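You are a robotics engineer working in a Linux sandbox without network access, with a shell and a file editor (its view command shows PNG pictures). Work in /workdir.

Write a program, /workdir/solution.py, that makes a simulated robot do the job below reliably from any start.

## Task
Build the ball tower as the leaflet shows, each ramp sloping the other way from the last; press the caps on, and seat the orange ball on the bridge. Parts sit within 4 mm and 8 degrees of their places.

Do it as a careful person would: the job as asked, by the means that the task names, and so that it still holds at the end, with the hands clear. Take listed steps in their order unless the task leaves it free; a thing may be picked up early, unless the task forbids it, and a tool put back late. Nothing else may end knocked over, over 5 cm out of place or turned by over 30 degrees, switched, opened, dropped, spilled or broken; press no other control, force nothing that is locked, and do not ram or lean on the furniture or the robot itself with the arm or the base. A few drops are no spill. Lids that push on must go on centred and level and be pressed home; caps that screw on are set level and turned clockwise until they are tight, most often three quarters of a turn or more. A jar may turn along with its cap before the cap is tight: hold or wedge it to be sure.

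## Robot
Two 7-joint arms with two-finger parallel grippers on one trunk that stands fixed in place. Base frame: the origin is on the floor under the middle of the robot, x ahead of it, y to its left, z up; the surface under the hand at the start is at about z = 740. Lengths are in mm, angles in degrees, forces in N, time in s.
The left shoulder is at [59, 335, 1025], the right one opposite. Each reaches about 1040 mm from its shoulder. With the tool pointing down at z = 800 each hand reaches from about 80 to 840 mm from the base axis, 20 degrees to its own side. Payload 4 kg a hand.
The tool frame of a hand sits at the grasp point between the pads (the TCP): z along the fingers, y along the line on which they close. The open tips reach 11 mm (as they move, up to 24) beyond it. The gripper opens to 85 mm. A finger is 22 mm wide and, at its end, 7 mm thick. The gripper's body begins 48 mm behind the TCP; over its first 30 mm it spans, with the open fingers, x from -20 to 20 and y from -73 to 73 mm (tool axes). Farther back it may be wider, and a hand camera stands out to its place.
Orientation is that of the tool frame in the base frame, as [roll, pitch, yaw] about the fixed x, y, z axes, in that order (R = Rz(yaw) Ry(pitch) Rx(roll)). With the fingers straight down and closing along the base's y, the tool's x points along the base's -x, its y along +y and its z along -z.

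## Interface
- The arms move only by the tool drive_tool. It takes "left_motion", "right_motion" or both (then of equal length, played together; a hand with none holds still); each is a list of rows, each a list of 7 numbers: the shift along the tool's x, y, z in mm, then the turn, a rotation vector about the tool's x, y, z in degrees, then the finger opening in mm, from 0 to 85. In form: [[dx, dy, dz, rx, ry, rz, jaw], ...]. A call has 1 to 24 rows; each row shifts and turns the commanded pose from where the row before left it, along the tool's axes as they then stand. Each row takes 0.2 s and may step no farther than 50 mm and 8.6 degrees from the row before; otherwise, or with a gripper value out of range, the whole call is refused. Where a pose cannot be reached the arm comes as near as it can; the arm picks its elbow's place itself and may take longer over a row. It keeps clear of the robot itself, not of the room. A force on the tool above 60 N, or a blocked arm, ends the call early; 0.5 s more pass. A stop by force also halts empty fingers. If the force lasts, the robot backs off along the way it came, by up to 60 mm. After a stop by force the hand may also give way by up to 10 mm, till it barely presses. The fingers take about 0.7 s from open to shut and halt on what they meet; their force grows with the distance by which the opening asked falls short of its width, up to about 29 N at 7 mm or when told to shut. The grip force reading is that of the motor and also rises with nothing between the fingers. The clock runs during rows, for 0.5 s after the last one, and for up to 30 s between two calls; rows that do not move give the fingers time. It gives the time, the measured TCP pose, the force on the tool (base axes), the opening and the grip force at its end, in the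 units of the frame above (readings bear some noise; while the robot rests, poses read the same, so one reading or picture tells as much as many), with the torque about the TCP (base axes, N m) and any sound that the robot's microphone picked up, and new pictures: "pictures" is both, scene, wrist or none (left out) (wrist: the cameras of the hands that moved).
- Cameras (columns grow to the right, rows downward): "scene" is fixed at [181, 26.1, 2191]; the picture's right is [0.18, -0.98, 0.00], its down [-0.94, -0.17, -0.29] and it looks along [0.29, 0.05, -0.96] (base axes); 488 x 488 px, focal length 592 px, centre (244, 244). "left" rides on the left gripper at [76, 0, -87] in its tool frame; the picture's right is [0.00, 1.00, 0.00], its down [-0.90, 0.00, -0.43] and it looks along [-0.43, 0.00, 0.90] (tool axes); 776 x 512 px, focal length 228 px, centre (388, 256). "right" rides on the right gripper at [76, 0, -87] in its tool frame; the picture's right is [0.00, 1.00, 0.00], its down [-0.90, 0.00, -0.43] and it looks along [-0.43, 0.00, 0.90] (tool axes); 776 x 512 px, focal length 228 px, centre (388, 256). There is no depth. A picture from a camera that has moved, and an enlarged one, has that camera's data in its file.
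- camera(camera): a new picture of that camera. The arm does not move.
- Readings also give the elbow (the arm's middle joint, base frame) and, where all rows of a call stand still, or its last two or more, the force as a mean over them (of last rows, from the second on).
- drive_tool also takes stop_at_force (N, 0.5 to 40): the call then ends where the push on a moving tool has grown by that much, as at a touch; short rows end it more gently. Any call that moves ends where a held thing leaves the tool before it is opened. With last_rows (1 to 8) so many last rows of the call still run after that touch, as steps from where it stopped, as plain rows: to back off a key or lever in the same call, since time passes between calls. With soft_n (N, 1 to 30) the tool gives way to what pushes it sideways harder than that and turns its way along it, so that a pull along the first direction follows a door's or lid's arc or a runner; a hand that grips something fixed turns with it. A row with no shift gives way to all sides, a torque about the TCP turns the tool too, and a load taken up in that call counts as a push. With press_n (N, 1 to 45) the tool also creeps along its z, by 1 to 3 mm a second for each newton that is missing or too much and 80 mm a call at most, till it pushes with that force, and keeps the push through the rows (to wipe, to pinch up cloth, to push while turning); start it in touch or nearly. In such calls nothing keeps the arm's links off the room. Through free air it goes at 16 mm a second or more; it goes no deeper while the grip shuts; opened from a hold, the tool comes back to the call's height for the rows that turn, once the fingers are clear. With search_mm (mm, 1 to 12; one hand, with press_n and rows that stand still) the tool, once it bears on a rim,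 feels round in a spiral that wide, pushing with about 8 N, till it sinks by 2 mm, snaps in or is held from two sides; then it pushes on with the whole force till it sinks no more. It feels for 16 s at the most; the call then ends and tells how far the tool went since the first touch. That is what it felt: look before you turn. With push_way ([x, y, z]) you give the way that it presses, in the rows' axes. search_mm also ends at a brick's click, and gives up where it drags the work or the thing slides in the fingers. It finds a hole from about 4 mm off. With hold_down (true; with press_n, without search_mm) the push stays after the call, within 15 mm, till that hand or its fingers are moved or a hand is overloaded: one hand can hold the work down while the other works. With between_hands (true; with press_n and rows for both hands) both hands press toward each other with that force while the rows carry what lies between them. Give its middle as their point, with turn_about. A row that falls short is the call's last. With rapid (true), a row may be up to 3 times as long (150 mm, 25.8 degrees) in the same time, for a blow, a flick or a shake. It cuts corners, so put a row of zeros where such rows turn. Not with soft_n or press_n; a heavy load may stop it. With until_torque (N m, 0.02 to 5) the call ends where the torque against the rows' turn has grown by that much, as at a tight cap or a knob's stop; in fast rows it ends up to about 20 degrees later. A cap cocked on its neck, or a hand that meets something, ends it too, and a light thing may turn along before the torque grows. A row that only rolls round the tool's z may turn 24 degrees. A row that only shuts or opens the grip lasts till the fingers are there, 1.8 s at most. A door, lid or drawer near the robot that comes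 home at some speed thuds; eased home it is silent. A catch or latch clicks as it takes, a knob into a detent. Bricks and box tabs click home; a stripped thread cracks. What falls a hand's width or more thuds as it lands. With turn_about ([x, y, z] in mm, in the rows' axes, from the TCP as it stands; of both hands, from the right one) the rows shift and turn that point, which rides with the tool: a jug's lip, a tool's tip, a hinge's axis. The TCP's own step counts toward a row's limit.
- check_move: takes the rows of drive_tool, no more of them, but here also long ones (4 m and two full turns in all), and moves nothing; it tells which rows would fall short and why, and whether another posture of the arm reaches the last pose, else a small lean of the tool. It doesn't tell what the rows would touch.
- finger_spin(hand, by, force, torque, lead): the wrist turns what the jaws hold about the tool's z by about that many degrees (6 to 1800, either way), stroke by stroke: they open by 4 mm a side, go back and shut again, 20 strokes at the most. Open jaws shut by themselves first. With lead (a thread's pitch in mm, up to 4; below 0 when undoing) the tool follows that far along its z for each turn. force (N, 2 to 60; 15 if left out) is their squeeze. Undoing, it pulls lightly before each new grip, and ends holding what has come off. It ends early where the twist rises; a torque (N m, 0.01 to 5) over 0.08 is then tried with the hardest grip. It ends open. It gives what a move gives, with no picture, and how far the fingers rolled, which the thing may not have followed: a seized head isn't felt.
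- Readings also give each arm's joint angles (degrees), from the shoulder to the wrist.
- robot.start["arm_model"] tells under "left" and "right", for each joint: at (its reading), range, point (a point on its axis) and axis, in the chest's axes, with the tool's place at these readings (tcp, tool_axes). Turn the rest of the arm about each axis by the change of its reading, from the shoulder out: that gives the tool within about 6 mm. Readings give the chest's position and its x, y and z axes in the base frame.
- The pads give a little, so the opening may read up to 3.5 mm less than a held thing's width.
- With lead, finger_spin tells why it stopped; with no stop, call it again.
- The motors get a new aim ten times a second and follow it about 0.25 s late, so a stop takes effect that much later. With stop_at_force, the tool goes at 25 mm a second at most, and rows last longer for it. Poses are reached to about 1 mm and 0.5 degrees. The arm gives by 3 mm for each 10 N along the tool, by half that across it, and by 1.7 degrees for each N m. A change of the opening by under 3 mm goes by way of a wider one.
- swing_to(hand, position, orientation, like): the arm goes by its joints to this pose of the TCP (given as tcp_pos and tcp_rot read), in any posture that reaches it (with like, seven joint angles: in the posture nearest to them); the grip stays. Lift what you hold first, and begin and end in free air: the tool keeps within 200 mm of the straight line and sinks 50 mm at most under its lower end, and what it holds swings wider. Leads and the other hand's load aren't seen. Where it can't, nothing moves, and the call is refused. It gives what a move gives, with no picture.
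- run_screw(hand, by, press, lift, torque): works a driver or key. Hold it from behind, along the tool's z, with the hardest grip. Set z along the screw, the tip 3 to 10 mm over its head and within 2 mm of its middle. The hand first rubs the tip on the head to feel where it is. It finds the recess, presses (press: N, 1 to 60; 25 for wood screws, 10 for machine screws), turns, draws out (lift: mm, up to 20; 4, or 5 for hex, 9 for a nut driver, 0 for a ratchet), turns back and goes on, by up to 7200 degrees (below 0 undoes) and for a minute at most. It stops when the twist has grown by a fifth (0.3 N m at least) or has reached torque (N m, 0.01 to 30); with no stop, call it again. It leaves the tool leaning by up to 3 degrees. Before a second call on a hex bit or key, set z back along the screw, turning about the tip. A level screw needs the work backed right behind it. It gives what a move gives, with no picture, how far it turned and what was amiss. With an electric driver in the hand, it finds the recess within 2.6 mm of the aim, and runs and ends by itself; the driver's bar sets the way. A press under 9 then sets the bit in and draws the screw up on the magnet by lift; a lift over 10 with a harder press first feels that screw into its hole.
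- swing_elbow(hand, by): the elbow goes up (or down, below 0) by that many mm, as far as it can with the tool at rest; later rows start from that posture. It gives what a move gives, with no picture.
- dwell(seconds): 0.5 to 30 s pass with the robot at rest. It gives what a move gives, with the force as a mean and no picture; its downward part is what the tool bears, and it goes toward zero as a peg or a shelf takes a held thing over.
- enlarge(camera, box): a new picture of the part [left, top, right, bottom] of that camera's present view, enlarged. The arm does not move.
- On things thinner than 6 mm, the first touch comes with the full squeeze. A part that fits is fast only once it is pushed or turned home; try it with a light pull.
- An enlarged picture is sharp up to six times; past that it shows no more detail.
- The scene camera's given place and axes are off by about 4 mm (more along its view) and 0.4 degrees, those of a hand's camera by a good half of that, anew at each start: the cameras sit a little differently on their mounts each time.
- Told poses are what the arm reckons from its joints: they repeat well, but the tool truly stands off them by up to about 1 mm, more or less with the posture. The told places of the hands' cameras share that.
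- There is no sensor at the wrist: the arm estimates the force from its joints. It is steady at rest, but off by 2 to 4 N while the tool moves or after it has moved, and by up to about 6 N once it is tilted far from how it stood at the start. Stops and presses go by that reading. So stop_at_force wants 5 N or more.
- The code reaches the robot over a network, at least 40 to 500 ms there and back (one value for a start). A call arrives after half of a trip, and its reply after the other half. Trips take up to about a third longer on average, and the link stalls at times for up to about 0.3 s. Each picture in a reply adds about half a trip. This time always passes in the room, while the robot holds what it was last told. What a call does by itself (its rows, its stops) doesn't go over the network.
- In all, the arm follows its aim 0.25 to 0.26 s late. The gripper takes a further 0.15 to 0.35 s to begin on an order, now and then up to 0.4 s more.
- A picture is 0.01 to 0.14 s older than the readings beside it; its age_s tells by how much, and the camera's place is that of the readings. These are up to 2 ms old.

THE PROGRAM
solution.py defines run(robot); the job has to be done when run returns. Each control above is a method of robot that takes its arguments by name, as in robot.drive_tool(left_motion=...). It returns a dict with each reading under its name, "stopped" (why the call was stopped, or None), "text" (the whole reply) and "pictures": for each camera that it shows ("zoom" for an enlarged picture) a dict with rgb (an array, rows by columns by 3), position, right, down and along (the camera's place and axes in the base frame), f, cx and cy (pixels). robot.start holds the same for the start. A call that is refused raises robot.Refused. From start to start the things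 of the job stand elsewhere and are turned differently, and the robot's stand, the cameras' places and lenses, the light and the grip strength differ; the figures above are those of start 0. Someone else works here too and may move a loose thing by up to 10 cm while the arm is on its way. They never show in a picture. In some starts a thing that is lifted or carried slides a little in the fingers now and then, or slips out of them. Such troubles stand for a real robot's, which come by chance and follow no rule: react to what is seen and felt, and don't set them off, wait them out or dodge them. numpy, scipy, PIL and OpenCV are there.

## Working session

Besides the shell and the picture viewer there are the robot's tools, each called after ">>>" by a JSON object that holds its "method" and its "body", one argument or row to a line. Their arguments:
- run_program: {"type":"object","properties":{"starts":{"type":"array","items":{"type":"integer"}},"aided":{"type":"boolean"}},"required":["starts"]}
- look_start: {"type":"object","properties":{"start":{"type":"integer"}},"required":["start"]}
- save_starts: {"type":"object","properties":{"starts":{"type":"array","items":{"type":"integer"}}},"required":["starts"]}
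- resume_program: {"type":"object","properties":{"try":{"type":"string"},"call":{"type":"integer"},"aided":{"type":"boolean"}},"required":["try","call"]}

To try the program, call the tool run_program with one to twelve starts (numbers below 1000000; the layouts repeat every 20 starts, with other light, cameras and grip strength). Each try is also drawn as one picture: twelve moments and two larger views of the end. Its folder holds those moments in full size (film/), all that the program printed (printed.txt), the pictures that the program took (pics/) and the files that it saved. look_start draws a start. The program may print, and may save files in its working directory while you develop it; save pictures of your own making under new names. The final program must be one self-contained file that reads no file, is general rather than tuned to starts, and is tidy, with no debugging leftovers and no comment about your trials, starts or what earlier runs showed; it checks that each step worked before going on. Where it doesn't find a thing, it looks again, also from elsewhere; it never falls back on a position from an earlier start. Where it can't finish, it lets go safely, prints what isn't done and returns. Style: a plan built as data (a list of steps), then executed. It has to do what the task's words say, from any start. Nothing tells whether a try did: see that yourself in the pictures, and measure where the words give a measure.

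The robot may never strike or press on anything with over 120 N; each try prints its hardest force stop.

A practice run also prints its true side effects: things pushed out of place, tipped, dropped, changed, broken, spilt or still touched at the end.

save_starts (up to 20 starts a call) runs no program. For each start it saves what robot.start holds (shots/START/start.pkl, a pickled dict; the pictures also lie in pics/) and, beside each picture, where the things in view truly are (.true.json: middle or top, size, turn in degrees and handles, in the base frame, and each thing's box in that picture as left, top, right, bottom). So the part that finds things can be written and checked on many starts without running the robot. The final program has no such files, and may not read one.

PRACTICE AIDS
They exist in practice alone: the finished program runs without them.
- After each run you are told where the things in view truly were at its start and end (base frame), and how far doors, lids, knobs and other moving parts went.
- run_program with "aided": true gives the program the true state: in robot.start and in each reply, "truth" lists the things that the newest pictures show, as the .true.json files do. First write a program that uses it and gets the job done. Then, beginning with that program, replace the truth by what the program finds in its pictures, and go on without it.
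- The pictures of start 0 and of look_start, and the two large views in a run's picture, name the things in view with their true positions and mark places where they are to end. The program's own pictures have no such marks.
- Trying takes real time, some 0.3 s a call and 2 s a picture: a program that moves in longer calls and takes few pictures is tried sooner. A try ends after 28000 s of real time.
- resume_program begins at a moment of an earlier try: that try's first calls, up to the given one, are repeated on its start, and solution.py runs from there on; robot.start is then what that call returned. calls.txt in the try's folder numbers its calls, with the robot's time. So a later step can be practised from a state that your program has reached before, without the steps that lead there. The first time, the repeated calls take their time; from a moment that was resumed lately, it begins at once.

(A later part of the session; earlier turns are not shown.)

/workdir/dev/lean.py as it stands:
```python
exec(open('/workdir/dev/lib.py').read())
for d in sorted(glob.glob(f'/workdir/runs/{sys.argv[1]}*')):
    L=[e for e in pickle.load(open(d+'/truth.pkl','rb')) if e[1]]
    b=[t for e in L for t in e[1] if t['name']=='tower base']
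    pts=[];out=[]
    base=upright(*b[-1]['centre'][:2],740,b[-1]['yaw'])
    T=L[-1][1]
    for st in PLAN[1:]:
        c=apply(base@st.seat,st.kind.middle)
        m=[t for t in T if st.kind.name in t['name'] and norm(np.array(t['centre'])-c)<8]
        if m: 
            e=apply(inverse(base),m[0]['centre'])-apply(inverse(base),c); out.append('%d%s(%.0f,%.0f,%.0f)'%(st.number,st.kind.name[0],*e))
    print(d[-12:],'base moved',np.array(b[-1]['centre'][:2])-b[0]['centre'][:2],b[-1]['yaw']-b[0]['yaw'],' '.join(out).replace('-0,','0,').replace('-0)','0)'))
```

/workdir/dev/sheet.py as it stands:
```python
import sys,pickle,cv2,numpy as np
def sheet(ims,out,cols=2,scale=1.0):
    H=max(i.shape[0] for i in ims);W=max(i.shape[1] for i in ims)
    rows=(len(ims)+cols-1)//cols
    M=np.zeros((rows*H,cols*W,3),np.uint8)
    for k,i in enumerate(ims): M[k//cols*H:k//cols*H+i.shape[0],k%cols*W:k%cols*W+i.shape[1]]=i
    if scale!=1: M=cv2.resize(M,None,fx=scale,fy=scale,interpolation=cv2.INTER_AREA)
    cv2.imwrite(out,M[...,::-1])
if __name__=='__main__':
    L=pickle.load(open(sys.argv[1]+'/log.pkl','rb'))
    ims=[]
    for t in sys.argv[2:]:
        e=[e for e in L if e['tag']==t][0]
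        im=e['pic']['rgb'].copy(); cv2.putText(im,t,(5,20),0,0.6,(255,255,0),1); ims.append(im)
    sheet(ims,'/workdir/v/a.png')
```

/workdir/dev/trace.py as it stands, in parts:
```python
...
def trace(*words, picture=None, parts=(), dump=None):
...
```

>>> {"method": "run_program", "body": {
  "starts": [151,152,154,155,156,157,158,159,143,144,145,146],
  "aided": true
}}

```text
start 151: the program ran to its end; ended at 722 s after 374 calls; force stops 0; side effects: none; picture: runs/016_start151/film.png
truly, at the start (base frame, mm): tower base middle [595.0, 187.0, 755.0], turned -91.0 degrees; run-out middle [451.0, 226.0, 754.0], turned -90.0 degrees; catch pad middle [735.0, 73.0, 749.0], turned 178.0 degrees; yellow pillar middle [696.0, -155.0, 764.0], turned 70.0 degrees; yellow pillar middle [677.0, -22.0, 764.0], turned 38.0 degrees; tower ramp middle [399.0, 450.0, 759.0], turned 21.0 degrees; blue pillar middle [748.0, -280.0, 760.0], turned 78.0 degrees; red pillar middle [677.0, -232.0, 753.0], turned -145.0 degrees; tower ramp middle [532.0, -192.0, 759.0], turned -86.0 degrees; blue pillar middle [891.0, -261.0, 760.0], turned 7.0 degrees; red pillar middle [401.0, -112.0, 753.0], turned -114.0 degrees; tower ramp middle [588.0, 482.0, 759.0], turned -83.0 degrees; blue pillar middle [764.0, 161.0, 760.0], turned 71.0 degrees; red pillar middle [382.0, 46.0, 753.0], turned 41.0 degrees; tower ramp middle [620.0, -180.0, 759.0], turned 87.0 degrees; blue pillar middle [744.0, -151.0, 760.0], turned 173.0 degrees
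truly, at the end (base frame, mm): tower base middle [596.0, 187.0, 755.0], turned -91.0 degrees; run-out middle [617.0, 225.0, 774.0], turned 57.0 degrees; catch pad middle [568.0, 150.0, 769.0], turned -123.0 degrees; yellow pillar middle [638.0, 71.0, 784.0], turned 68.0 degrees; yellow pillar middle [643.0, 301.0, 784.0], turned 6.0 degrees; tower ramp middle [641.0, 187.0, 861.0], turned 89.0 degrees; blue pillar middle [643.0, 302.0, 919.0], turned 137.0 degrees; red pillar middle [638.0, 72.0, 926.0], turned -147.0 degrees; tower ramp middle [641.0, 187.0, 904.0], turned -91.0 degrees; blue pillar middle [639.0, 72.0, 963.0], turned 21.0 degrees; red pillar middle [638.0, 71.0, 839.0], turned -114.0 degrees; tower ramp middle [641.0, 186.0, 817.0], turned -91.0 degrees; blue pillar middle [644.0, 301.0, 832.0], turned 69.0 degrees; red pillar middle [644.0, 302.0, 882.0], turned 41.0 degrees; tower ramp middle [641.0, 186.0, 948.0], turned 89.0 degrees; blue pillar middle [639.0, 72.0, 875.0], turned 172.0 degrees
The tower stands, with its caps on and the ball on the bridge.

start 152: the program ran to its end; ended at 876 s after 414 calls; force stops 0; side effects: none; picture: runs/016_start152/film.png
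truly, at the start (base frame, mm): tower base middle [449.0, 114.0, 755.0], turned 110.0 degrees; run-out middle [707.0, 157.0, 754.0], turned 76.0 degrees; catch pad middle [637.0, 1.0, 749.0], turned -71.0 degrees; yellow pillar middle [775.0, -267.0, 764.0], turned -47.0 degrees; yellow pillar middle [885.0, -110.0, 764.0], turned 38.0 degrees; tower ramp middle [439.0, 462.0, 759.0], turned -53.0 degrees; blue pillar middle [835.0, -136.0, 760.0], turned -70.0 degrees; red pillar middle [437.0, -99.0, 753.0], turned -88.0 degrees; tower ramp middle [409.0, -258.0, 759.0], turned 133.0 degrees; blue pillar middle [679.0, -283.0, 760.0], turned 97.0 degrees; red pillar middle [659.0, -79.0, 753.0], turned -127.0 degrees; tower ramp middle [593.0, 441.0, 759.0], turned -90.0 degrees; blue pillar middle [757.0, -123.0, 760.0], turned 7.0 degrees; red pillar middle [675.0, -331.0, 753.0], turned -11.0 degrees; tower ramp middle [579.0, -245.0, 759.0], turned 93.0 degrees; blue pillar middle [729.0, -360.0, 760.0], turned -115.0 degrees
truly, at the end (base frame, mm): tower base middle [449.0, 114.0, 755.0], turned 110.0 degrees; run-out middle [442.0, 71.0, 774.0], turned -102.0 degrees; catch pad middle [462.0, 158.0, 769.0], turned 78.0 degrees; yellow pillar middle [445.0, -10.0, 784.0], turned 16.0 degrees; yellow pillar middle [368.0, 207.0, 784.0], turned 85.0 degrees; tower ramp middle [407.0, 98.0, 861.0], turned -70.0 degrees; blue pillar middle [368.0, 206.0, 963.0], turned -58.0 degrees; red pillar middle [368.0, 207.0, 839.0], turned -101.0 degrees; tower ramp middle [407.0, 98.0, 904.0], turned 110.0 degrees; blue pillar middle [445.0, -10.0, 832.0], turned 101.0 degrees; red pillar middle [445.0, -10.0, 882.0], turned -123.0 degrees; tower ramp middle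 [407.0, 98.0, 948.0], turned -70.0 degrees; blue pillar middle [445.0, -10.0, 919.0], turned 28.0 degrees; red pillar middle [368.0, 206.0, 926.0], turned 54.0 degrees; tower ramp middle [406.0, 98.0, 817.0], turned 110.0 degrees; blue pillar middle [368.0, 207.0, 875.0], turned -95.0 degrees
Setback: the right arm stopped: stopped in row 1 (right hand): the held thing left the tool; the commanded pose is now the measured one.
Setback: the blue pillar is not where it was.
Setback: the cap does not sit well in the fingers.
The tower stands, with its caps on and the ball on the bridge.

start 154: the program ran to its end; ended at 890 s after 418 calls; force stops 0; side effects: none; picture: runs/016_start154/film.png
truly, at the start (base frame, mm): tower base middle [490.0, -95.0, 755.0], turned -170.0 degrees; run-out middle [697.0, -34.0, 754.0], turned 90.0 degrees; catch pad middle [716.0, -195.0, 749.0], turned -80.0 degrees; yellow pillar middle [518.0, -268.0, 764.0], turned 147.0 degrees; yellow pillar middle [705.0, -462.0, 764.0], turned -40.0 degrees; tower ramp middle [371.0, 185.0, 759.0], turned -84.0 degrees; blue pillar middle [733.0, -318.0, 760.0], turned -86.0 degrees; red pillar middle [671.0, -396.0, 753.0], turned 105.0 degrees; tower ramp middle [381.0, -408.0, 759.0], turned -78.0 degrees; blue pillar middle [769.0, -503.0, 760.0], turned 122.0 degrees; red pillar middle [672.0, -324.0, 753.0], turned 45.0 degrees; tower ramp middle [498.0, 260.0, 759.0], turned -105.0 degrees; blue pillar middle [593.0, -229.0, 760.0], turned -20.0 degrees; red pillar middle [610.0, -274.0, 753.0], turned 110.0 degrees; tower ramp middle [579.0, -447.0, 759.0], turned 88.0 degrees; blue pillar middle [521.0, -356.0, 760.0], turned 35.0 degrees
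truly, at the end (base frame, mm): tower base middle [490.0, -95.0, 755.0], turned -170.0 degrees; run-out middle [531.0, -108.0, 774.0], turned -22.0 degrees; catch pad middle [448.0, -75.0, 769.0], turned 158.0 degrees; yellow pillar middle [612.0, -119.0, 784.0], turned 141.0 degrees; yellow pillar middle [385.0, -159.0, 784.0], turned -28.0 degrees; tower ramp middle [499.0, -139.0, 817.0], turned -170.0 degrees; blue pillar middle [612.0, -119.0, 919.0], turned -61.0 degrees; red pillar middle [386.0, -158.0, 926.0], turned 113.0 degrees; tower ramp middle [499.0, -139.0, 948.0], turned 10.0 degrees; blue pillar middle [386.0, -158.0, 963.0], turned 133.0 degrees; red pillar middle [385.0, -159.0, 839.0], turned 40.0 degrees; tower ramp middle [499.0, -139.0, 904.0], turned -170.0 degrees; blue pillar middle [385.0, -159.0, 875.0], turned 4.0 degrees; red pillar middle [612.0, -119.0, 882.0], turned 107.0 degrees; tower ramp middle [498.0, -139.0, 861.0], turned 10.0 degrees; blue pillar middle [612.0, -119.0, 832.0], turned 45.0 degrees
Setback: the cap does not go onto its seat.
Setback: the cap does not go onto its seat.
The tower stands, with its caps on and the ball on the bridge.

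start 155: the program ran to its end; ended at 282 s after 120 calls; force stops 0; side effects: none; picture: runs/016_start155/film.png
truly, at the start (base frame, mm): tower base middle [524.0, 6.0, 755.0], turned -93.0 degrees; run-out middle [695.0, 52.0, 754.0], turned -165.0 degrees; catch pad middle [852.0, -334.0, 749.0], turned -59.0 degrees; yellow pillar middle [384.0, -300.0, 764.0], turned -33.0 degrees; yellow pillar middle [712.0, -299.0, 764.0], turned -104.0 degrees; tower ramp middle [433.0, 336.0, 759.0], turned 52.0 degrees; blue pillar middle [454.0, -301.0, 760.0], turned 83.0 degrees; red pillar middle [672.0, -32.0, 753.0], turned 128.0 degrees; tower ramp middle [513.0, -296.0, 759.0], turned -93.0 degrees; blue pillar middle [795.0, -476.0, 760.0], turned 99.0 degrees; red pillar middle [716.0, -90.0, 753.0], turned -155.0 degrees; tower ramp middle [581.0, 340.0, 759.0], turned -90.0 degrees; blue pillar middle [761.0, -397.0, 760.0], turned 17.0 degrees; red pillar middle [657.0, -231.0, 753.0], turned -111.0 degrees; tower ramp middle [604.0, -312.0, 759.0], turned 92.0 degrees; blue pillar middle [659.0, -297.0, 760.0], turned 141.0 degrees
truly, at the end (base frame, mm): tower base middle [524.0, 6.0, 755.0], turned -93.0 degrees; run-out middle [695.0, 52.0, 754.0], turned -165.0 degrees; catch pad middle [852.0, -334.0, 749.0], turned -59.0 degrees; yellow pillar middle [384.0, -300.0, 764.0], turned -33.0 degrees; yellow pillar middle [712.0, -299.0, 764.0], turned -104.0 degrees; tower ramp middle [433.0, 336.0, 759.0], turned 52.0 degrees; blue pillar middle [454.0, -301.0, 760.0], turned 83.0 degrees; red pillar middle [672.0, -32.0, 753.0], turned 128.0 degrees; tower ramp middle [513.0, -296.0, 759.0], turned -93.0 degrees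; blue pillar middle [795.0, -476.0, 760.0], turned 99.0 degrees; red pillar middle [716.0, -90.0, 753.0], turned -155.0 degrees; tower ramp middle [581.0, 340.0, 759.0], turned -90.0 degrees; blue pillar middle [761.0, -397.0, 760.0], turned 17.0 degrees; red pillar middle [657.0, -231.0, 753.0], turned -111.0 degrees; tower ramp middle [604.0, -312.0, 759.0], turned 92.0 degrees; blue pillar middle [659.0, -297.0, 760.0], turned 141.0 degrees
Setback: no catch pad is within reach.
Setback: no catch pad is within reach.
Setback: no catch pad is within reach.
Setback: no catch pad is within reach.
Setback: no catch pad is within reach.
Setback: no catch pad is within reach.
Not done: catch pad (step 2), run-out (step 2), yellow pillar (step 3), yellow pillar (step 3), ramp (step 4), blue pillar (step 5), red pillar (step 5), ramp (step 6), blue pillar (step 7), red pillar (step 7), ramp (step 8), blue pillar (step 9), red pillar (step 9), ramp (step 10), blue pillar (step 11), red pillar (step 11), bridge (step 12), cap (step 13), cap (step 13), ball (step 14).

start 156: the program ran to its end; ended at 972 s after 477 calls; force stops 0; side effects: none; picture: runs/016_start156/film.png
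truly, at the start (base frame, mm): tower base middle [435.0, 67.0, 755.0], turned 162.0 degrees; run-out middle [679.0, 163.0, 754.0], turned -58.0 degrees; catch pad middle [708.0, 50.0, 749.0], turned -81.0 degrees; yellow pillar middle [361.0, -229.0, 764.0], turned 78.0 degrees; yellow pillar middle [641.0, 39.0, 764.0], turned 121.0 degrees; tower ramp middle [394.0, 351.0, 759.0], turned 34.0 degrees; blue pillar middle [685.0, -129.0, 760.0], turned 61.0 degrees; red pillar middle [729.0, -24.0, 753.0], turned -167.0 degrees; tower ramp middle [512.0, -224.0, 759.0], turned -94.0 degrees; blue pillar middle [701.0, -330.0, 760.0], turned 0.0 degrees; red pillar middle [457.0, -103.0, 753.0], turned -66.0 degrees; tower ramp middle [550.0, 405.0, 759.0], turned -87.0 degrees; blue pillar middle [717.0, -372.0, 760.0], turned -80.0 degrees; red pillar middle [744.0, -222.0, 753.0], turned 26.0 degrees; tower ramp middle [605.0, -199.0, 759.0], turned 86.0 degrees; blue pillar middle [671.0, -245.0, 760.0], turned 32.0 degrees
truly, at the end (base frame, mm): tower base middle [435.0, 67.0, 755.0], turned 162.0 degrees; run-out middle [465.0, 36.0, 774.0], turned -50.0 degrees; catch pad middle [407.0, 105.0, 769.0], turned 130.0 degrees; yellow pillar middle [531.0, -11.0, 784.0], turned 76.0 degrees; yellow pillar middle [312.0, 59.0, 784.0], turned 118.0 degrees; tower ramp middle [423.0, 25.0, 948.0], turned -18.0 degrees; blue pillar middle [313.0, 60.0, 875.0], turned 74.0 degrees; red pillar middle [533.0, -9.0, 970.0], turned 174.0 degrees; tower ramp middle [422.0, 25.0, 904.0], turned 162.0 degrees; blue pillar middle [532.0, -10.0, 919.0], turned 43.0 degrees; red pillar middle [313.0, 60.0, 839.0], turned -53.0 degrees; tower ramp middle [422.0, 24.0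, 817.0], turned 162.0 degrees; blue pillar middle [313.0, 59.0, 963.0], turned -51.0 degrees; red pillar middle [532.0, -10.0, 882.0], turned 23.0 degrees; tower ramp middle [422.0, 25.0, 861.0], turned -18.0 degrees; blue pillar middle [532.0, -10.0, 832.0], turned 34.0 degrees
Setback: the blue pillar is not where it was.
Setback: the ball does not sit well in the fingers.
Setback: no cap is to be seen.
Setback: no cap is to be seen.
Setback: no cap is to be seen.
Setback: the seat of the cap is not where it was.
Setback: the cap does not sit where it should.
Not done: cap (step 13), ball (step 14).

start 157: the program ran to its end; ended at 704 s after 370 calls; force stops 0; side effects: none; picture: runs/016_start157/film.png
truly, at the start (base frame, mm): tower base middle [464.0, 96.0, 755.0], turned -144.0 degrees; run-out middle [711.0, 194.0, 754.0], turned 110.0 degrees; catch pad middle [707.0, -28.0, 749.0], turned 133.0 degrees; yellow pillar middle [378.0, -203.0, 764.0], turned -26.0 degrees; yellow pillar middle [871.0, -183.0, 764.0], turned 129.0 degrees; tower ramp middle [376.0, 364.0, 759.0], turned 154.0 degrees; blue pillar middle [870.0, -287.0, 760.0], turned 0.0 degrees; red pillar middle [695.0, 87.0, 753.0], turned -56.0 degrees; tower ramp middle [502.0, -200.0, 759.0], turned -90.0 degrees; blue pillar middle [723.0, -149.0, 760.0], turned 161.0 degrees; red pillar middle [686.0, -104.0, 753.0], turned 104.0 degrees; tower ramp middle [557.0, 512.0, 759.0], turned -94.0 degrees; blue pillar middle [647.0, -238.0, 760.0], turned 153.0 degrees; red pillar middle [618.0, -438.0, 753.0], turned -159.0 degrees; tower ramp middle [579.0, -201.0, 759.0], turned 90.0 degrees; blue pillar middle [679.0, -307.0, 760.0], turned -153.0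 degrees
truly, at the end (base frame, mm): tower base middle [464.0, 96.0, 755.0], turned -144.0 degrees; run-out middle [507.0, 102.0, 774.0], turned 4.0 degrees; catch pad middle [417.0, 96.0, 769.0], turned -176.0 degrees; yellow pillar middle [584.0, 127.0, 784.0], turned 15.0 degrees; yellow pillar middle [398.0, -8.0, 784.0], turned 105.0 degrees; tower ramp middle [491.0, 59.0, 948.0], turned 37.0 degrees; blue pillar middle [399.0, -9.0, 963.0], turned 0.0 degrees; red pillar middle [399.0, -9.0, 926.0], turned -49.0 degrees; tower ramp middle [491.0, 60.0, 817.0], turned -144.0 degrees; blue pillar middle [584.0, 128.0, 832.0], turned 167.0 degrees; tower ramp middle [491.0, 59.0, 904.0], turned -144.0 degrees; blue pillar middle [398.0, -9.0, 875.0], turned 160.0 degrees; red pillar middle [584.0, 128.0, 970.0], turned -78.0 degrees; tower ramp middle [491.0, 60.0, 861.0], turned 36.0 degrees; blue pillar middle [583.0, 128.0, 919.0], turned -151.0 degrees; red pillar middle [398.0, -8.0, 839.0], turned -111.0 degrees
Setback: the fingers missed the blue pillar.
The tower stands, with its caps on and the ball on the bridge.

start 158: the program ran to its end; ended at 723 s after 344 calls; force stops 0; side effects: none; picture: runs/016_start158/film.png
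truly, at the start (base frame, mm): tower base middle [566.0, 200.0, 755.0], turned -90.0 degrees; run-out middle [684.0, 259.0, 754.0], turned 94.0 degrees; catch pad middle [402.0, 256.0, 749.0], turned -77.0 degrees; yellow pillar middle [667.0, 9.0, 764.0], turned -90.0 degrees; yellow pillar middle [919.0, -76.0, 764.0], turned 78.0 degrees; tower ramp middle [404.0, 524.0, 759.0], turned 33.0 degrees; blue pillar middle [374.0, -54.0, 760.0], turned 27.0 degrees; red pillar middle [393.0, 123.0, 753.0], turned 58.0 degrees; tower ramp middle [474.0, -223.0, 759.0], turned 80.0 degrees; blue pillar middle [732.0, -12.0, 760.0], turned -90.0 degrees; red pillar middle [509.0, -13.0, 753.0], turned -167.0 degrees; tower ramp middle [562.0, 550.0, 759.0], turned -89.0 degrees; blue pillar middle [747.0, -126.0, 760.0], turned 81.0 degrees; red pillar middle [728.0, 155.0, 753.0], turned -47.0 degrees; tower ramp middle [565.0, -122.0, 759.0], turned 85.0 degrees; blue pillar middle [913.0, -202.0, 760.0], turned 61.0 degrees
truly, at the end (base frame, mm): tower base middle [566.0, 200.0, 755.0], turned -90.0 degrees; run-out middle [586.0, 239.0, 774.0], turned 58.0 degrees; catch pad middle [538.0, 163.0, 769.0], turned -122.0 degrees; yellow pillar middle [611.0, 315.0, 784.0], turned -119.0 degrees; yellow pillar middle [610.0, 85.0, 784.0], turned 78.0 degrees; tower ramp middle [611.0, 201.0, 904.0], turned -90.0 degrees; blue pillar middle [611.0, 316.0, 832.0], turned 27.0 degrees; red pillar middle [611.0, 316.0, 882.0], turned 62.0 degrees; tower ramp middle [611.0, 202.0, 948.0], turned 90.0 degrees; blue pillar middle [611.0, 86.0, 875.0], turned -103.0 degrees; red pillar middle [610.0, 86.0, 839.0], turned -167.0 degrees; tower ramp middle [611.0, 200.0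, 817.0], turned -90.0 degrees; blue pillar middle [611.0, 316.0, 919.0], turned 81.0 degrees; red pillar middle [611.0, 86.0, 926.0], turned -62.0 degrees; tower ramp middle [611.0, 201.0, 861.0], turned 90.0 degrees; blue pillar middle [611.0, 86.0, 963.0], turned 107.0 degrees
The tower stands, with its caps on and the ball on the bridge.

start 159: the program ran to its end; ended at 1320 s after 621 calls; force stops 0; side effects: none; picture: runs/016_start159/film.png
truly, at the start (base frame, mm): tower base middle [396.0, 217.0, 755.0], turned -30.0 degrees; run-out middle [685.0, 259.0, 754.0], turned 54.0 degrees; catch pad middle [691.0, 44.0, 749.0], turned 75.0 degrees; yellow pillar middle [628.0, -162.0, 764.0], turned -1.0 degrees; yellow pillar middle [321.0, -188.0, 764.0], turned -11.0 degrees; tower ramp middle [518.0, 572.0, 759.0], turned -91.0 degrees; blue pillar middle [403.0, -152.0, 760.0], turned -112.0 degrees; red pillar middle [653.0, 117.0, 753.0], turned -100.0 degrees; tower ramp middle [520.0, -125.0, 759.0], turned -93.0 degrees; blue pillar middle [686.0, -42.0, 760.0], turned 33.0 degrees; red pillar middle [573.0, -265.0, 753.0], turned -158.0 degrees; tower ramp middle [640.0, 518.0, 759.0], turned -66.0 degrees; blue pillar middle [604.0, 104.0, 760.0], turned 102.0 degrees; red pillar middle [696.0, -191.0, 753.0], turned -148.0 degrees; tower ramp middle [572.0, -100.0, 759.0], turned 90.0 degrees; blue pillar middle [765.0, -126.0, 760.0], turned -110.0 degrees
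truly, at the end (base frame, mm): tower base middle [396.0, 217.0, 755.0], turned -30.0 degrees; run-out middle [374.0, 254.0, 774.0], turned 118.0 degrees; catch pad middle [416.0, 174.0, 769.0], turned -62.0 degrees; yellow pillar middle [319.0, 313.0, 784.0], turned 61.0 degrees; yellow pillar middle [519.0, 199.0, 784.0], turned -12.0 degrees; tower ramp middle [419.0, 256.0, 861.0], turned 150.0 degrees; blue pillar middle [519.0, 199.0, 875.0], turned -111.0 degrees; red pillar middle [519.0, 199.0, 839.0], turned -101.0 degrees; tower ramp middle [419.0, 257.0, 904.0], turned -30.0 degrees; blue pillar middle [319.0, 315.0, 919.0], turned 109.0 degrees; red pillar middle [320.0, 315.0, 970.0], turned -141.0 degrees; tower ramp middle [419.0, 256.0, 817.0], turned -30.0 degrees; blue pillar middle [320.0, 313.0, 832.0], turned 102.0 degrees; red pillar middle [518.0, 200.0, 926.0], turned -164.0 degrees; tower ramp middle [419.0, 257.0, 948.0], turned 150.0 degrees; blue pillar middle [518.0, 199.0, 963.0], turned -49.0 degrees
Setback: the run-out is not where it was.
Setback: the right arm stopped: out of reach.
Setback: no blue pillar is to be seen.
Setback: the right arm finds no clear way.
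Setback: the ball does not sit where it should.
Setback: no cap is to be seen.
Setback: no cap is to be seen.
Setback: no cap is to be seen.
Setback: no cap is to be seen.
Setback: no cap is to be seen.
Not done: cap (step 13), ball (step 14).

start 143: the program ran to its end; ended at 671 s after 335 calls; force stops 0; side effects: none; picture: runs/016_start143/film.png
truly, at the start (base frame, mm): tower base middle [557.0, -85.0, 755.0], turned -90.0 degrees; run-out middle [681.0, -15.0, 754.0], turned -86.0 degrees; catch pad middle [796.0, -369.0, 749.0], turned 148.0 degrees; yellow pillar middle [631.0, -377.0, 764.0], turned 5.0 degrees; yellow pillar middle [647.0, -335.0, 764.0], turned 164.0 degrees; tower ramp middle [351.0, 76.0, 759.0], turned 111.0 degrees; blue pillar middle [374.0, -339.0, 760.0], turned -107.0 degrees; red pillar middle [743.0, -203.0, 753.0], turned 152.0 degrees; tower ramp middle [513.0, -374.0, 759.0], turned -96.0 degrees; blue pillar middle [726.0, -433.0, 760.0], turned 177.0 degrees; red pillar middle [649.0, -503.0, 753.0], turned 136.0 degrees; tower ramp middle [554.0, 270.0, 759.0], turned -73.0 degrees; blue pillar middle [438.0, -263.0, 760.0], turned 135.0 degrees; red pillar middle [687.0, -220.0, 753.0], turned 28.0 degrees; tower ramp middle [572.0, -400.0, 759.0], turned 90.0 degrees; blue pillar middle [671.0, -396.0, 760.0], turned -1.0 degrees
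truly, at the end (base frame, mm): tower base middle [557.0, -85.0, 755.0], turned -90.0 degrees; run-out middle [577.0, -47.0, 774.0], turned 58.0 degrees; catch pad middle [529.0, -123.0, 769.0], turned -122.0 degrees; yellow pillar middle [602.0, -199.0, 784.0], turned 5.0 degrees; yellow pillar middle [602.0, 30.0, 784.0], turned -167.0 degrees; tower ramp middle [602.0, -84.0, 861.0], turned 90.0 degrees; blue pillar middle [603.0, -198.0, 963.0], turned -107.0 degrees; red pillar middle [601.0, 32.0, 882.0], turned -162.0 degrees; tower ramp middle [602.0, -84.0, 817.0], turned -90.0 degrees; blue pillar middle [603.0, -198.0, 875.0], turned 177.0 degrees; red pillar middle [603.0, -198.0, 926.0], turned 137.0 degrees; tower ramp middle [602.0, -83.0, 948.0], turned 90.0 degrees; blue pillar middle [601.0, 32.0, 919.0], turned 137.0 degrees; red pillar middle [602.0, -199.0, 839.0], turned 28.0 degrees; tower ramp middle [602.0, -83.0, 904.0], turned -90.0 degrees; blue pillar middle [601.0, 31.0, 832.0], turned -2.0 degrees
The tower stands, with its caps on and the ball on the bridge.

start 144: the program ran to its end; ended at 390 s after 155 calls; force stops 0; side effects: none; picture: runs/016_start144/film.png
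truly, at the start (base frame, mm): tower base middle [557.0, 115.0, 755.0], turned -90.0 degrees; run-out middle [416.0, 112.0, 754.0], turned -112.0 degrees; catch pad middle [829.0, -162.0, 749.0], turned -95.0 degrees; yellow pillar middle [468.0, -85.0, 764.0], turned 60.0 degrees; yellow pillar middle [805.0, -240.0, 764.0], turned 101.0 degrees; tower ramp middle [492.0, 465.0, 759.0], turned 84.0 degrees; blue pillar middle [534.0, -164.0, 760.0], turned 133.0 degrees; red pillar middle [565.0, -359.0, 753.0], turned -63.0 degrees; tower ramp middle [371.0, -305.0, 759.0], turned -25.0 degrees; blue pillar middle [418.0, -157.0, 760.0], turned -159.0 degrees; red pillar middle [720.0, -227.0, 753.0], turned -123.0 degrees; tower ramp middle [574.0, 456.0, 759.0], turned -91.0 degrees; blue pillar middle [721.0, 143.0, 760.0], turned -178.0 degrees; red pillar middle [701.0, 81.0, 753.0], turned 137.0 degrees; tower ramp middle [613.0, -182.0, 759.0], turned 103.0 degrees; blue pillar middle [480.0, -160.0, 760.0], turned -49.0 degrees
truly, at the end (base frame, mm): tower base middle [557.0, 115.0, 755.0], turned -90.0 degrees; run-out middle [416.0, 112.0, 754.0], turned -112.0 degrees; catch pad middle [829.0, -162.0, 749.0], turned -95.0 degrees; yellow pillar middle [468.0, -85.0, 764.0], turned 60.0 degrees; yellow pillar middle [805.0, -240.0, 764.0], turned 101.0 degrees; tower ramp middle [492.0, 465.0, 759.0], turned 84.0 degrees; blue pillar middle [534.0, -164.0, 760.0], turned 133.0 degrees; red pillar middle [565.0, -359.0, 753.0], turned -63.0 degrees; tower ramp middle [371.0, -305.0, 759.0], turned -25.0 degrees; blue pillar middle [418.0, -157.0, 760.0], turned -159.0 degrees; red pillar middle [720.0, -227.0, 753.0], turned -123.0 degrees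; tower ramp middle [574.0, 456.0, 759.0], turned -91.0 degrees; blue pillar middle [721.0, 143.0, 760.0], turned -178.0 degrees; red pillar middle [701.0, 81.0, 753.0], turned 137.0 degrees; tower ramp middle [613.0, -182.0, 759.0], turned 103.0 degrees; blue pillar middle [480.0, -160.0, 760.0], turned -49.0 degrees
Setback: no catch pad is within reach.
Setback: no catch pad is within reach.
Setback: no catch pad is within reach.
Setback: no catch pad is within reach.
Setback: no catch pad is within reach.
Setback: no catch pad is within reach.
Not done: catch pad (step 2), run-out (step 2), yellow pillar (step 3), yellow pillar (step 3), ramp (step 4), blue pillar (step 5), red pillar (step 5), ramp (step 6), blue pillar (step 7), red pillar (step 7), ramp (step 8), blue pillar (step 9), red pillar (step 9), ramp (step 10), blue pillar (step 11), red pillar (step 11), bridge (step 12), cap (step 13), cap (step 13), ball (step 14).

start 145: the program ran to its end; ended at 354 s after 152 calls; force stops 0; side effects: none; picture: runs/016_start145/film.png
truly, at the start (base frame, mm): tower base middle [557.0, 15.0, 755.0], turned -90.0 degrees; run-out middle [686.0, -23.0, 754.0], turned 89.0 degrees; catch pad middle [869.0, -323.0, 749.0], turned -86.0 degrees; yellow pillar middle [436.0, 71.0, 764.0], turned -125.0 degrees; yellow pillar middle [730.0, -319.0, 764.0], turned 64.0 degrees; tower ramp middle [515.0, 359.0, 759.0], turned -91.0 degrees; blue pillar middle [357.0, -223.0, 760.0], turned -87.0 degrees; red pillar middle [458.0, -485.0, 753.0], turned 170.0 degrees; tower ramp middle [482.0, -307.0, 759.0], turned -93.0 degrees; blue pillar middle [722.0, -157.0, 760.0], turned 141.0 degrees; red pillar middle [596.0, -515.0,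 753.0], turned 52.0 degrees; tower ramp middle [581.0, 318.0, 759.0], turned -88.0 degrees; blue pillar middle [747.0, -243.0, 760.0], turned 50.0 degrees; red pillar middle [790.0, -328.0, 753.0], turned -22.0 degrees; tower ramp middle [619.0, -309.0, 759.0], turned 120.0 degrees; blue pillar middle [647.0, -505.0, 760.0], turned 163.0 degrees
truly, at the end (base frame, mm): tower base middle [557.0, 15.0, 755.0], turned -90.0 degrees; run-out middle [686.0, -23.0, 754.0], turned 89.0 degrees; catch pad middle [869.0, -323.0, 749.0], turned -86.0 degrees; yellow pillar middle [436.0, 71.0, 764.0], turned -125.0 degrees; yellow pillar middle [730.0, -319.0, 764.0], turned 64.0 degrees; tower ramp middle [515.0, 359.0, 759.0], turned -91.0 degrees; blue pillar middle [357.0, -223.0, 760.0], turned -87.0 degrees; red pillar middle [458.0, -485.0, 753.0], turned 170.0 degrees; tower ramp middle [482.0, -307.0, 759.0], turned -93.0 degrees; blue pillar middle [722.0, -157.0, 760.0], turned 141.0 degrees; red pillar middle [596.0, -515.0, 753.0], turned 52.0 degrees; tower ramp middle [581.0, 318.0, 759.0], turned -88.0 degrees; blue pillar middle [747.0, -243.0, 760.0], turned 50.0 degrees; red pillar middle [790.0, -328.0, 753.0], turned -22.0 degrees; tower ramp middle [619.0, -309.0, 759.0], turned 120.0 degrees; blue pillar middle [647.0, -505.0, 760.0], turned 163.0 degrees
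Setback: no catch pad is within reach.
Setback: no catch pad is within reach.
Setback: no catch pad is within reach.
Setback: no catch pad is within reach.
Setback: no catch pad is within reach.
Setback: no catch pad is within reach.
Not done: catch pad (step 2), run-out (step 2), yellow pillar (step 3), yellow pillar (step 3), ramp (step 4), blue pillar (step 5), red pillar (step 5), ramp (step 6), blue pillar (step 7), red pillar (step 7), ramp (step 8), blue pillar (step 9), red pillar (step 9), ramp (step 10), blue pillar (step 11), red pillar (step 11), bridge (step 12), cap (step 13), cap (step 13), ball (step 14).

start 146: the program ran to its end; ended at 729 s after 380 calls; force stops 0; side effects: none; picture: runs/016_start146/film.png
truly, at the start (base frame, mm): tower base middle [567.0, 120.0, 755.0], turned -89.0 degrees; run-out middle [718.0, 219.0, 754.0], turned -120.0 degrees; catch pad middle [720.0, 89.0, 749.0], turned 49.0 degrees; yellow pillar middle [719.0, -334.0, 764.0], turned -84.0 degrees; yellow pillar middle [732.0, -273.0, 764.0], turned 80.0 degrees; tower ramp middle [358.0, 254.0, 759.0], turned -43.0 degrees; blue pillar middle [326.0, -98.0, 760.0], turned -117.0 degrees; red pillar middle [450.0, -325.0, 753.0], turned -105.0 degrees; tower ramp middle [526.0, -180.0, 759.0], turned -91.0 degrees; blue pillar middle [781.0, -184.0, 760.0], turned -78.0 degrees; red pillar middle [373.0, -231.0, 753.0], turned 119.0 degrees; tower ramp middle [522.0, 476.0, 759.0], turned -91.0 degrees; blue pillar middle [860.0, -144.0, 760.0], turned -142.0 degrees; red pillar middle [911.0, -193.0, 753.0], turned 22.0 degrees; tower ramp middle [606.0, -227.0, 759.0], turned 104.0 degrees; blue pillar middle [695.0, -140.0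, 760.0], turned 49.0 degrees
truly, at the end (base frame, mm): tower base middle [567.0, 120.0, 755.0], turned -89.0 degrees; run-out middle [587.0, 157.0, 774.0], turned 58.0 degrees; catch pad middle [540.0, 81.0, 769.0], turned -122.0 degrees; yellow pillar middle [614.0, 5.0, 784.0], turned -84.0 degrees; yellow pillar middle [611.0, 235.0, 784.0], turned 96.0 degrees; tower ramp middle [612.0, 118.0, 948.0], turned 91.0 degrees; blue pillar middle [611.0, 234.0, 832.0], turned -116.0 degrees; red pillar middle [613.0, 3.0, 926.0], turned -149.0 degrees; tower ramp middle [612.0, 119.0, 904.0], turned -89.0 degrees; blue pillar middle [611.0, 234.0, 919.0], turned -78.0 degrees; red pillar middle [614.0, 4.0, 839.0], turned 119.0 degrees; tower ramp middle [613.0, 120.0, 817.0], turned -89.0 degrees; blue pillar middle [614.0, 3.0, 963.0], turned -127.0 degrees; tower ramp middle [613.0, 119.0, 861.0], turned 90.0 degrees; blue pillar middle [614.0, 4.0, 875.0], turned 49.0 degrees; red pillar middle [611.0, 234.0, 882.0], turned -145.0 degrees
Setback: the seat of the catch pad is not where it was.
The tower stands, with its caps on and the ball on the bridge.
```

```bash
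cd /workdir && python3 dev/lean.py 016 | cut -c1-260 | grep 11; cat > dev/tt.sh <<'E'
# usage: tt.sh RUN_START before after [pattern]
grep -v "find \|view \|dump\|width" runs/$1*/trace.txt | grep -B$2 -A$3 "${4:-TROUBLE}" | cut -c6-135
E
sh dev/tt.sh 016_start154 16 1 | head -50; echo; sh dev/tt.sh 016_start146 5 0
```

```text
016_start143 base moved [0. 0.] 0.0 2c(0,0,0) 2r(0,0,0) 3y(0,0,0) 3y(-1,0,0) 4r(-1,0,0) 5b(-1,-1,0) 5r(-1,0,0) 6r(-1,0,0) 7b(-2,1,-1) 7r(-2,-1,-1) 8r(-2,0,-1) 9b(-2,-1,-1) 9r(-2,1,-1) 10r(-2,0,-1) 11b(-2,1,-1)
016_start146 base moved [0. 0.] 0.0 2c(1,0,0) 2r(2,0,0) 3y(1,1,0) 3y(1,0,0) 4r(1,1,0) 5b(2,1,0) 5r(2,0,0) 6r(2,1,0) 7b(2,0,-1) 8r(2,0,-1) 9b(2,1,-1) 9r(3,-1,-1) 10r(3,0,-1) 11b(3,0,-1) 11r(2,1,-1)
016_start151 base moved [1. 0.] 0.0 2c(0,0,0) 2r(0,0,0) 3y(0,0,0) 3y(0,-1,0) 4r(0,0,0) 5b(0,1,0) 5r(0,-1,0) 6r(-1,0,0) 7b(-1,0,-1) 7r(-1,1,-1) 8r(-1,0,-1) 9b(-1,0,-1) 9r(-1,-1,-1) 10r(0,0,-1) 11b(-1,0,-1)
016_start152 base moved [0. 0.] 0.0 2c(-1,0,0) 2r(0,1,0) 3y(0,1,0) 3y(0,-1,0) 4r(0,1,0) 5b(0,1,0) 5r(0,-1,0) 6r(-1,0,0) 7b(0,-1,-1) 7r(0,1,-1) 8r(-1,0,-1) 9b(0,1,-1) 9r(-1,0,-1) 10r(-1,0,-1) 11b(-1,0,-1)
016_start154 base moved [0. 0.] 0.0 2c(0,1,0) 2r(0,0,0) 3y(-1,0,0) 3y(0,0,0) 4r(-1,0,0) 5b(-1,0,0) 5r(0,0,0) 6r(0,0,0) 7b(0,0,-1) 7r(-1,0,-1) 8r(-1,0,-1) 9b(-1,0,-1) 9r(-2,-1,-1) 10r(-1,0,-1) 11b(-2,-1,-1)
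016_start156 base moved [0. 0.] 0.0 2c(0,0,0) 2r(0,0,0) 3y(0,0,0) 3y(0,1,0) 4r(-1,0,0) 5b(-1,-2,0) 5r(-1,-1,0) 6r(-1,-1,0) 7b(-1,-1,-1) 7r(-1,-2,-1) 8r(-1,-1,-1) 9b(-1,-2,-1) 10r(-2,-1,-1) 11b(-1,0,-1) 11r(-2,-3,-1)
016_start157 base moved [0. 0.] 0.0 2c(0,0,0) 2r(0,0,0) 3y(0,0,0) 3y(0,0,0) 4r(-1,0,0) 5b(-1,0,0) 6r(-1,0,0) 7b(0,1,-1) 7r(-1,0,-1) 8r(0,1,-1) 9b(0,-1,-1) 9r(-1,2,-1) 10r(0,1,-1) 11b(-1,2,-1) 11r(-1,0,-1)
016_start158 base moved [0. 0.] 0.0 2c(-1,0,0) 2r(-1,0,0) 3y(0,0,0) 3y(0,-1,0) 4r(0,0,0) 5b(-1,0,0) 5r(-1,-1,0) 6r(-1,0,0) 7b(-1,0,-1) 7r(-1,0,-1) 8r(-1,0,-1) 9b(-1,0,-1) 9r(-1,0,-1) 10r(-2,0,-1) 11b(-1,0,-1)
016_start159 base moved [0. 0.] 0.0 2c(1,0,0) 2r(1,1,0) 3y(0,0,0) 3y(1,1,0) 4r(0,0,0) 5b(1,0,0) 5r(1,1,0) 6r(0,0,0) 7b(1,1,-1) 8r(0,1,-1) 9b(-1,1,-1) 9r(-1,1,-1) 10r(0,1,-1) 11b(0,0,-1) 11r(0,2,-1)
c276 down False [-1.3 -0.1  0.5  0.2 -0.  -0.2] [0.5 0.5 2.6] 28.8 
c280 placed [ 1.1 -0.8 -0.5 -0.2  0.  -0.1] off 1.6 0.90 [p54]
c280 STEP 13 cap right [578.8  60.4] cost 1.4 [15. -0. -0.] [10.1  0.   0. ] 37.0 37.0 
c283 pick cap [-0.7  0.6 -0.3] match 0.86 [p55]
c290 held [ 2.   0.1  3.6 -0.   0.4  0. ] 0.85 
c290 seat [-1.3  0.3 -0.7] 0.83 [p56]
c291 down False [-0.  -0.1 -3.5 -0.1  0.3  0.2] [0.8 1.4 5.7] 20.8 
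c294 held [-0.1  0.  -0.2 -0.  -0.   0. ] 0.88 
c294 seat [-1.7  0.8 -0.6] 0.88 [p57]
c295 down False [-0.5 -0.7 -3.4  0.2  0.2 -0.3] [-0.5  1.   6.1] 20.8 
c298 held [-0.   0.  -0.1 -0.  -0.   0. ] 0.81 
c298 seat [-2.2  0.6 -0.6] 0.88 [p58]
c299 down False [ 0.  -0.2 -3.2  0.3  0.2 -0.2] [0.7 1.5 7.3] 20.8 
c302 held [-0.1  0.  -0.1 -0.   0.   0. ] 0.88 
c302 seat [-2.3  0.8 -0.5] 0.90 [p59]
c303 down False [-0.1  0.3 -3.1 -0.   0.2 -0.2] [1.3 0.8 6.2] 20.8 
c308 TROUBLE the cap does not go onto its seat 
c325 audit base [490.6 -95.  740.3] 0.86 

c325 audit 2 catch pad 0.89 [-0.6  0.5  0.2  0.3 -0.  -0.4] 
c325 stock 4 18 
c325 STEP 13 cap right [579.8  60.7] cost 1.4 [15. -0. -0.] [10. -0.  0.] 37.0 37.0 
c328 pick cap [-0.7  0.4 -0.2] match 0.89 [p66]
c335 held [ 1.8  0.   2.7  0.   0.4 -0. ] 0.83 
c335 seat [-2.4  0.7 -0.5] 0.85 [p67]
c336 down False [ 0.1 -0.8 -2.7 -0.1  0.3  0. ] [-0.6  0.3  7.3] 20.4 
c339 held [-0.  0. -0.  0. -0.  0.] 0.83 
c339 seat [-2.4  0.9 -0.5] 0.86 [p68]
c340 down False [ 0.9 -0.3 -2.9 -0.1  0.3 -0. ] [0.  1.5 6.5] 20.4 
c343 held [0. 0. 0. 0. 0. 0.] 0.83 
c343 seat [-2.2  0.9 -0.5] 0.86 [p69]
c344 down False [ 1.  -0.1 -2.6 -0.1  0.3 -0.1] [0.5 0.4 7. ] 20.4 
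c347 held [-0.  -0.  -0.1  0.  -0.  -0. ] 0.90 
c347 seat [-1.8  0.7 -0.5] 0.87 [p70]
c348 down False [ 0.9 -0.2 -2.7 -0.1  0.4 -0. ] [0.7 0.9 6.1] 20.4 
c353 TROUBLE the cap does not go onto its seat 
c370 audit base [490.3 -94.7 740.3] 0.87 

c49 STEP 2 catch pad left [720.1  89.4] cost 4.0 [ 48.9 -15.   -0. ] [-121.5  -15.    -0. ] 72.0 72.0 
c51 pick catch pad [-1.6 -0.3  0.1] match 0.98 [p3]
c58 held [ 0.5  0.1 -0.9  0.   0.3 -0. ] 0.94 
c58 seat [ 0.5 -0.3  0.3] 0.75 [p4]
c58 seat [ 0.5 -0.3  0.2] 0.75 [p5]
c62 TROUBLE the seat of the catch pad is not where it was 
```

```bash
cd /workdir && cat dev/ps.py; python3 dev/ps.py 016_start154 55 56 57 67; cp v/a.png v/b.png;  python3 dev/ps.py 016_start146 4; python3 -c "
import cv2,numpy as np
a=cv2.imread('v/a.png');b=cv2.imread('v/b.png');print(a.shape,b.shape)"; sh dev/tt.sh 016_start154 0 14 "c370 audit base" | tail -11
```

```text
import sys,glob,cv2
sys.path.insert(0,'/workdir/dev')
from sheet import sheet
d=glob.glob(f'/workdir/runs/{sys.argv[1]}*')[0]; ims=[]
for k in sys.argv[2:]:
    im=cv2.imread(f'{d}/p{int(k):03d}.jpg')[...,::-1].copy(); cv2.putText(im,'p'+k,(5,25),0,0.9,(255,255,0),2); ims.append(im)
n=len(ims); sheet(ims,'/workdir/v/a.png',cols=1 if n==1 else 2 if n<=4 else 3,scale=1 if n<=2 else .8 if n<=4 else .6)
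(512, 776, 3) (819, 1242, 3)
c370 stock 4 18 
c370 STEP 13 cap right [579.7  61.9] cost 1.5 [15. -0. -0.] [10. -0.  0.] 37.0 37.0 
c373 pick cap [-0.2  0.3 -0.3] match 0.88 [p77]
c380 held [ 0.1  0.   0.6 -0.  -0.3 -0. ] 0.73 
c380 seat [-1.2  0.6 -0.4] 0.82 [p78]
c381 down False [ 1.  -0.6 -0.6  0.3  0.3  0.2] [1.1 1.4 4.2] 20.4 
c382   ! drive_tool  snap 
c382 press 15 [ 0.9 -0.6 -0.7  0.4  0.6  0.2] [ 0.3  1.4 14.1] 1 
c387 placed [ 0.8  0.7 -0.6  0.3 -0.3  0. ] off 1.2 0.88 [p79]
c387 STEP 13 cap right [748.8 -37.8] cost 3.0 [  0. -15.  -0.] [ 25. -15.   0.] 37.0 37.0 
c389 pick cap [-0.7  0.3 -0.5] match 0.96 [p80]
```

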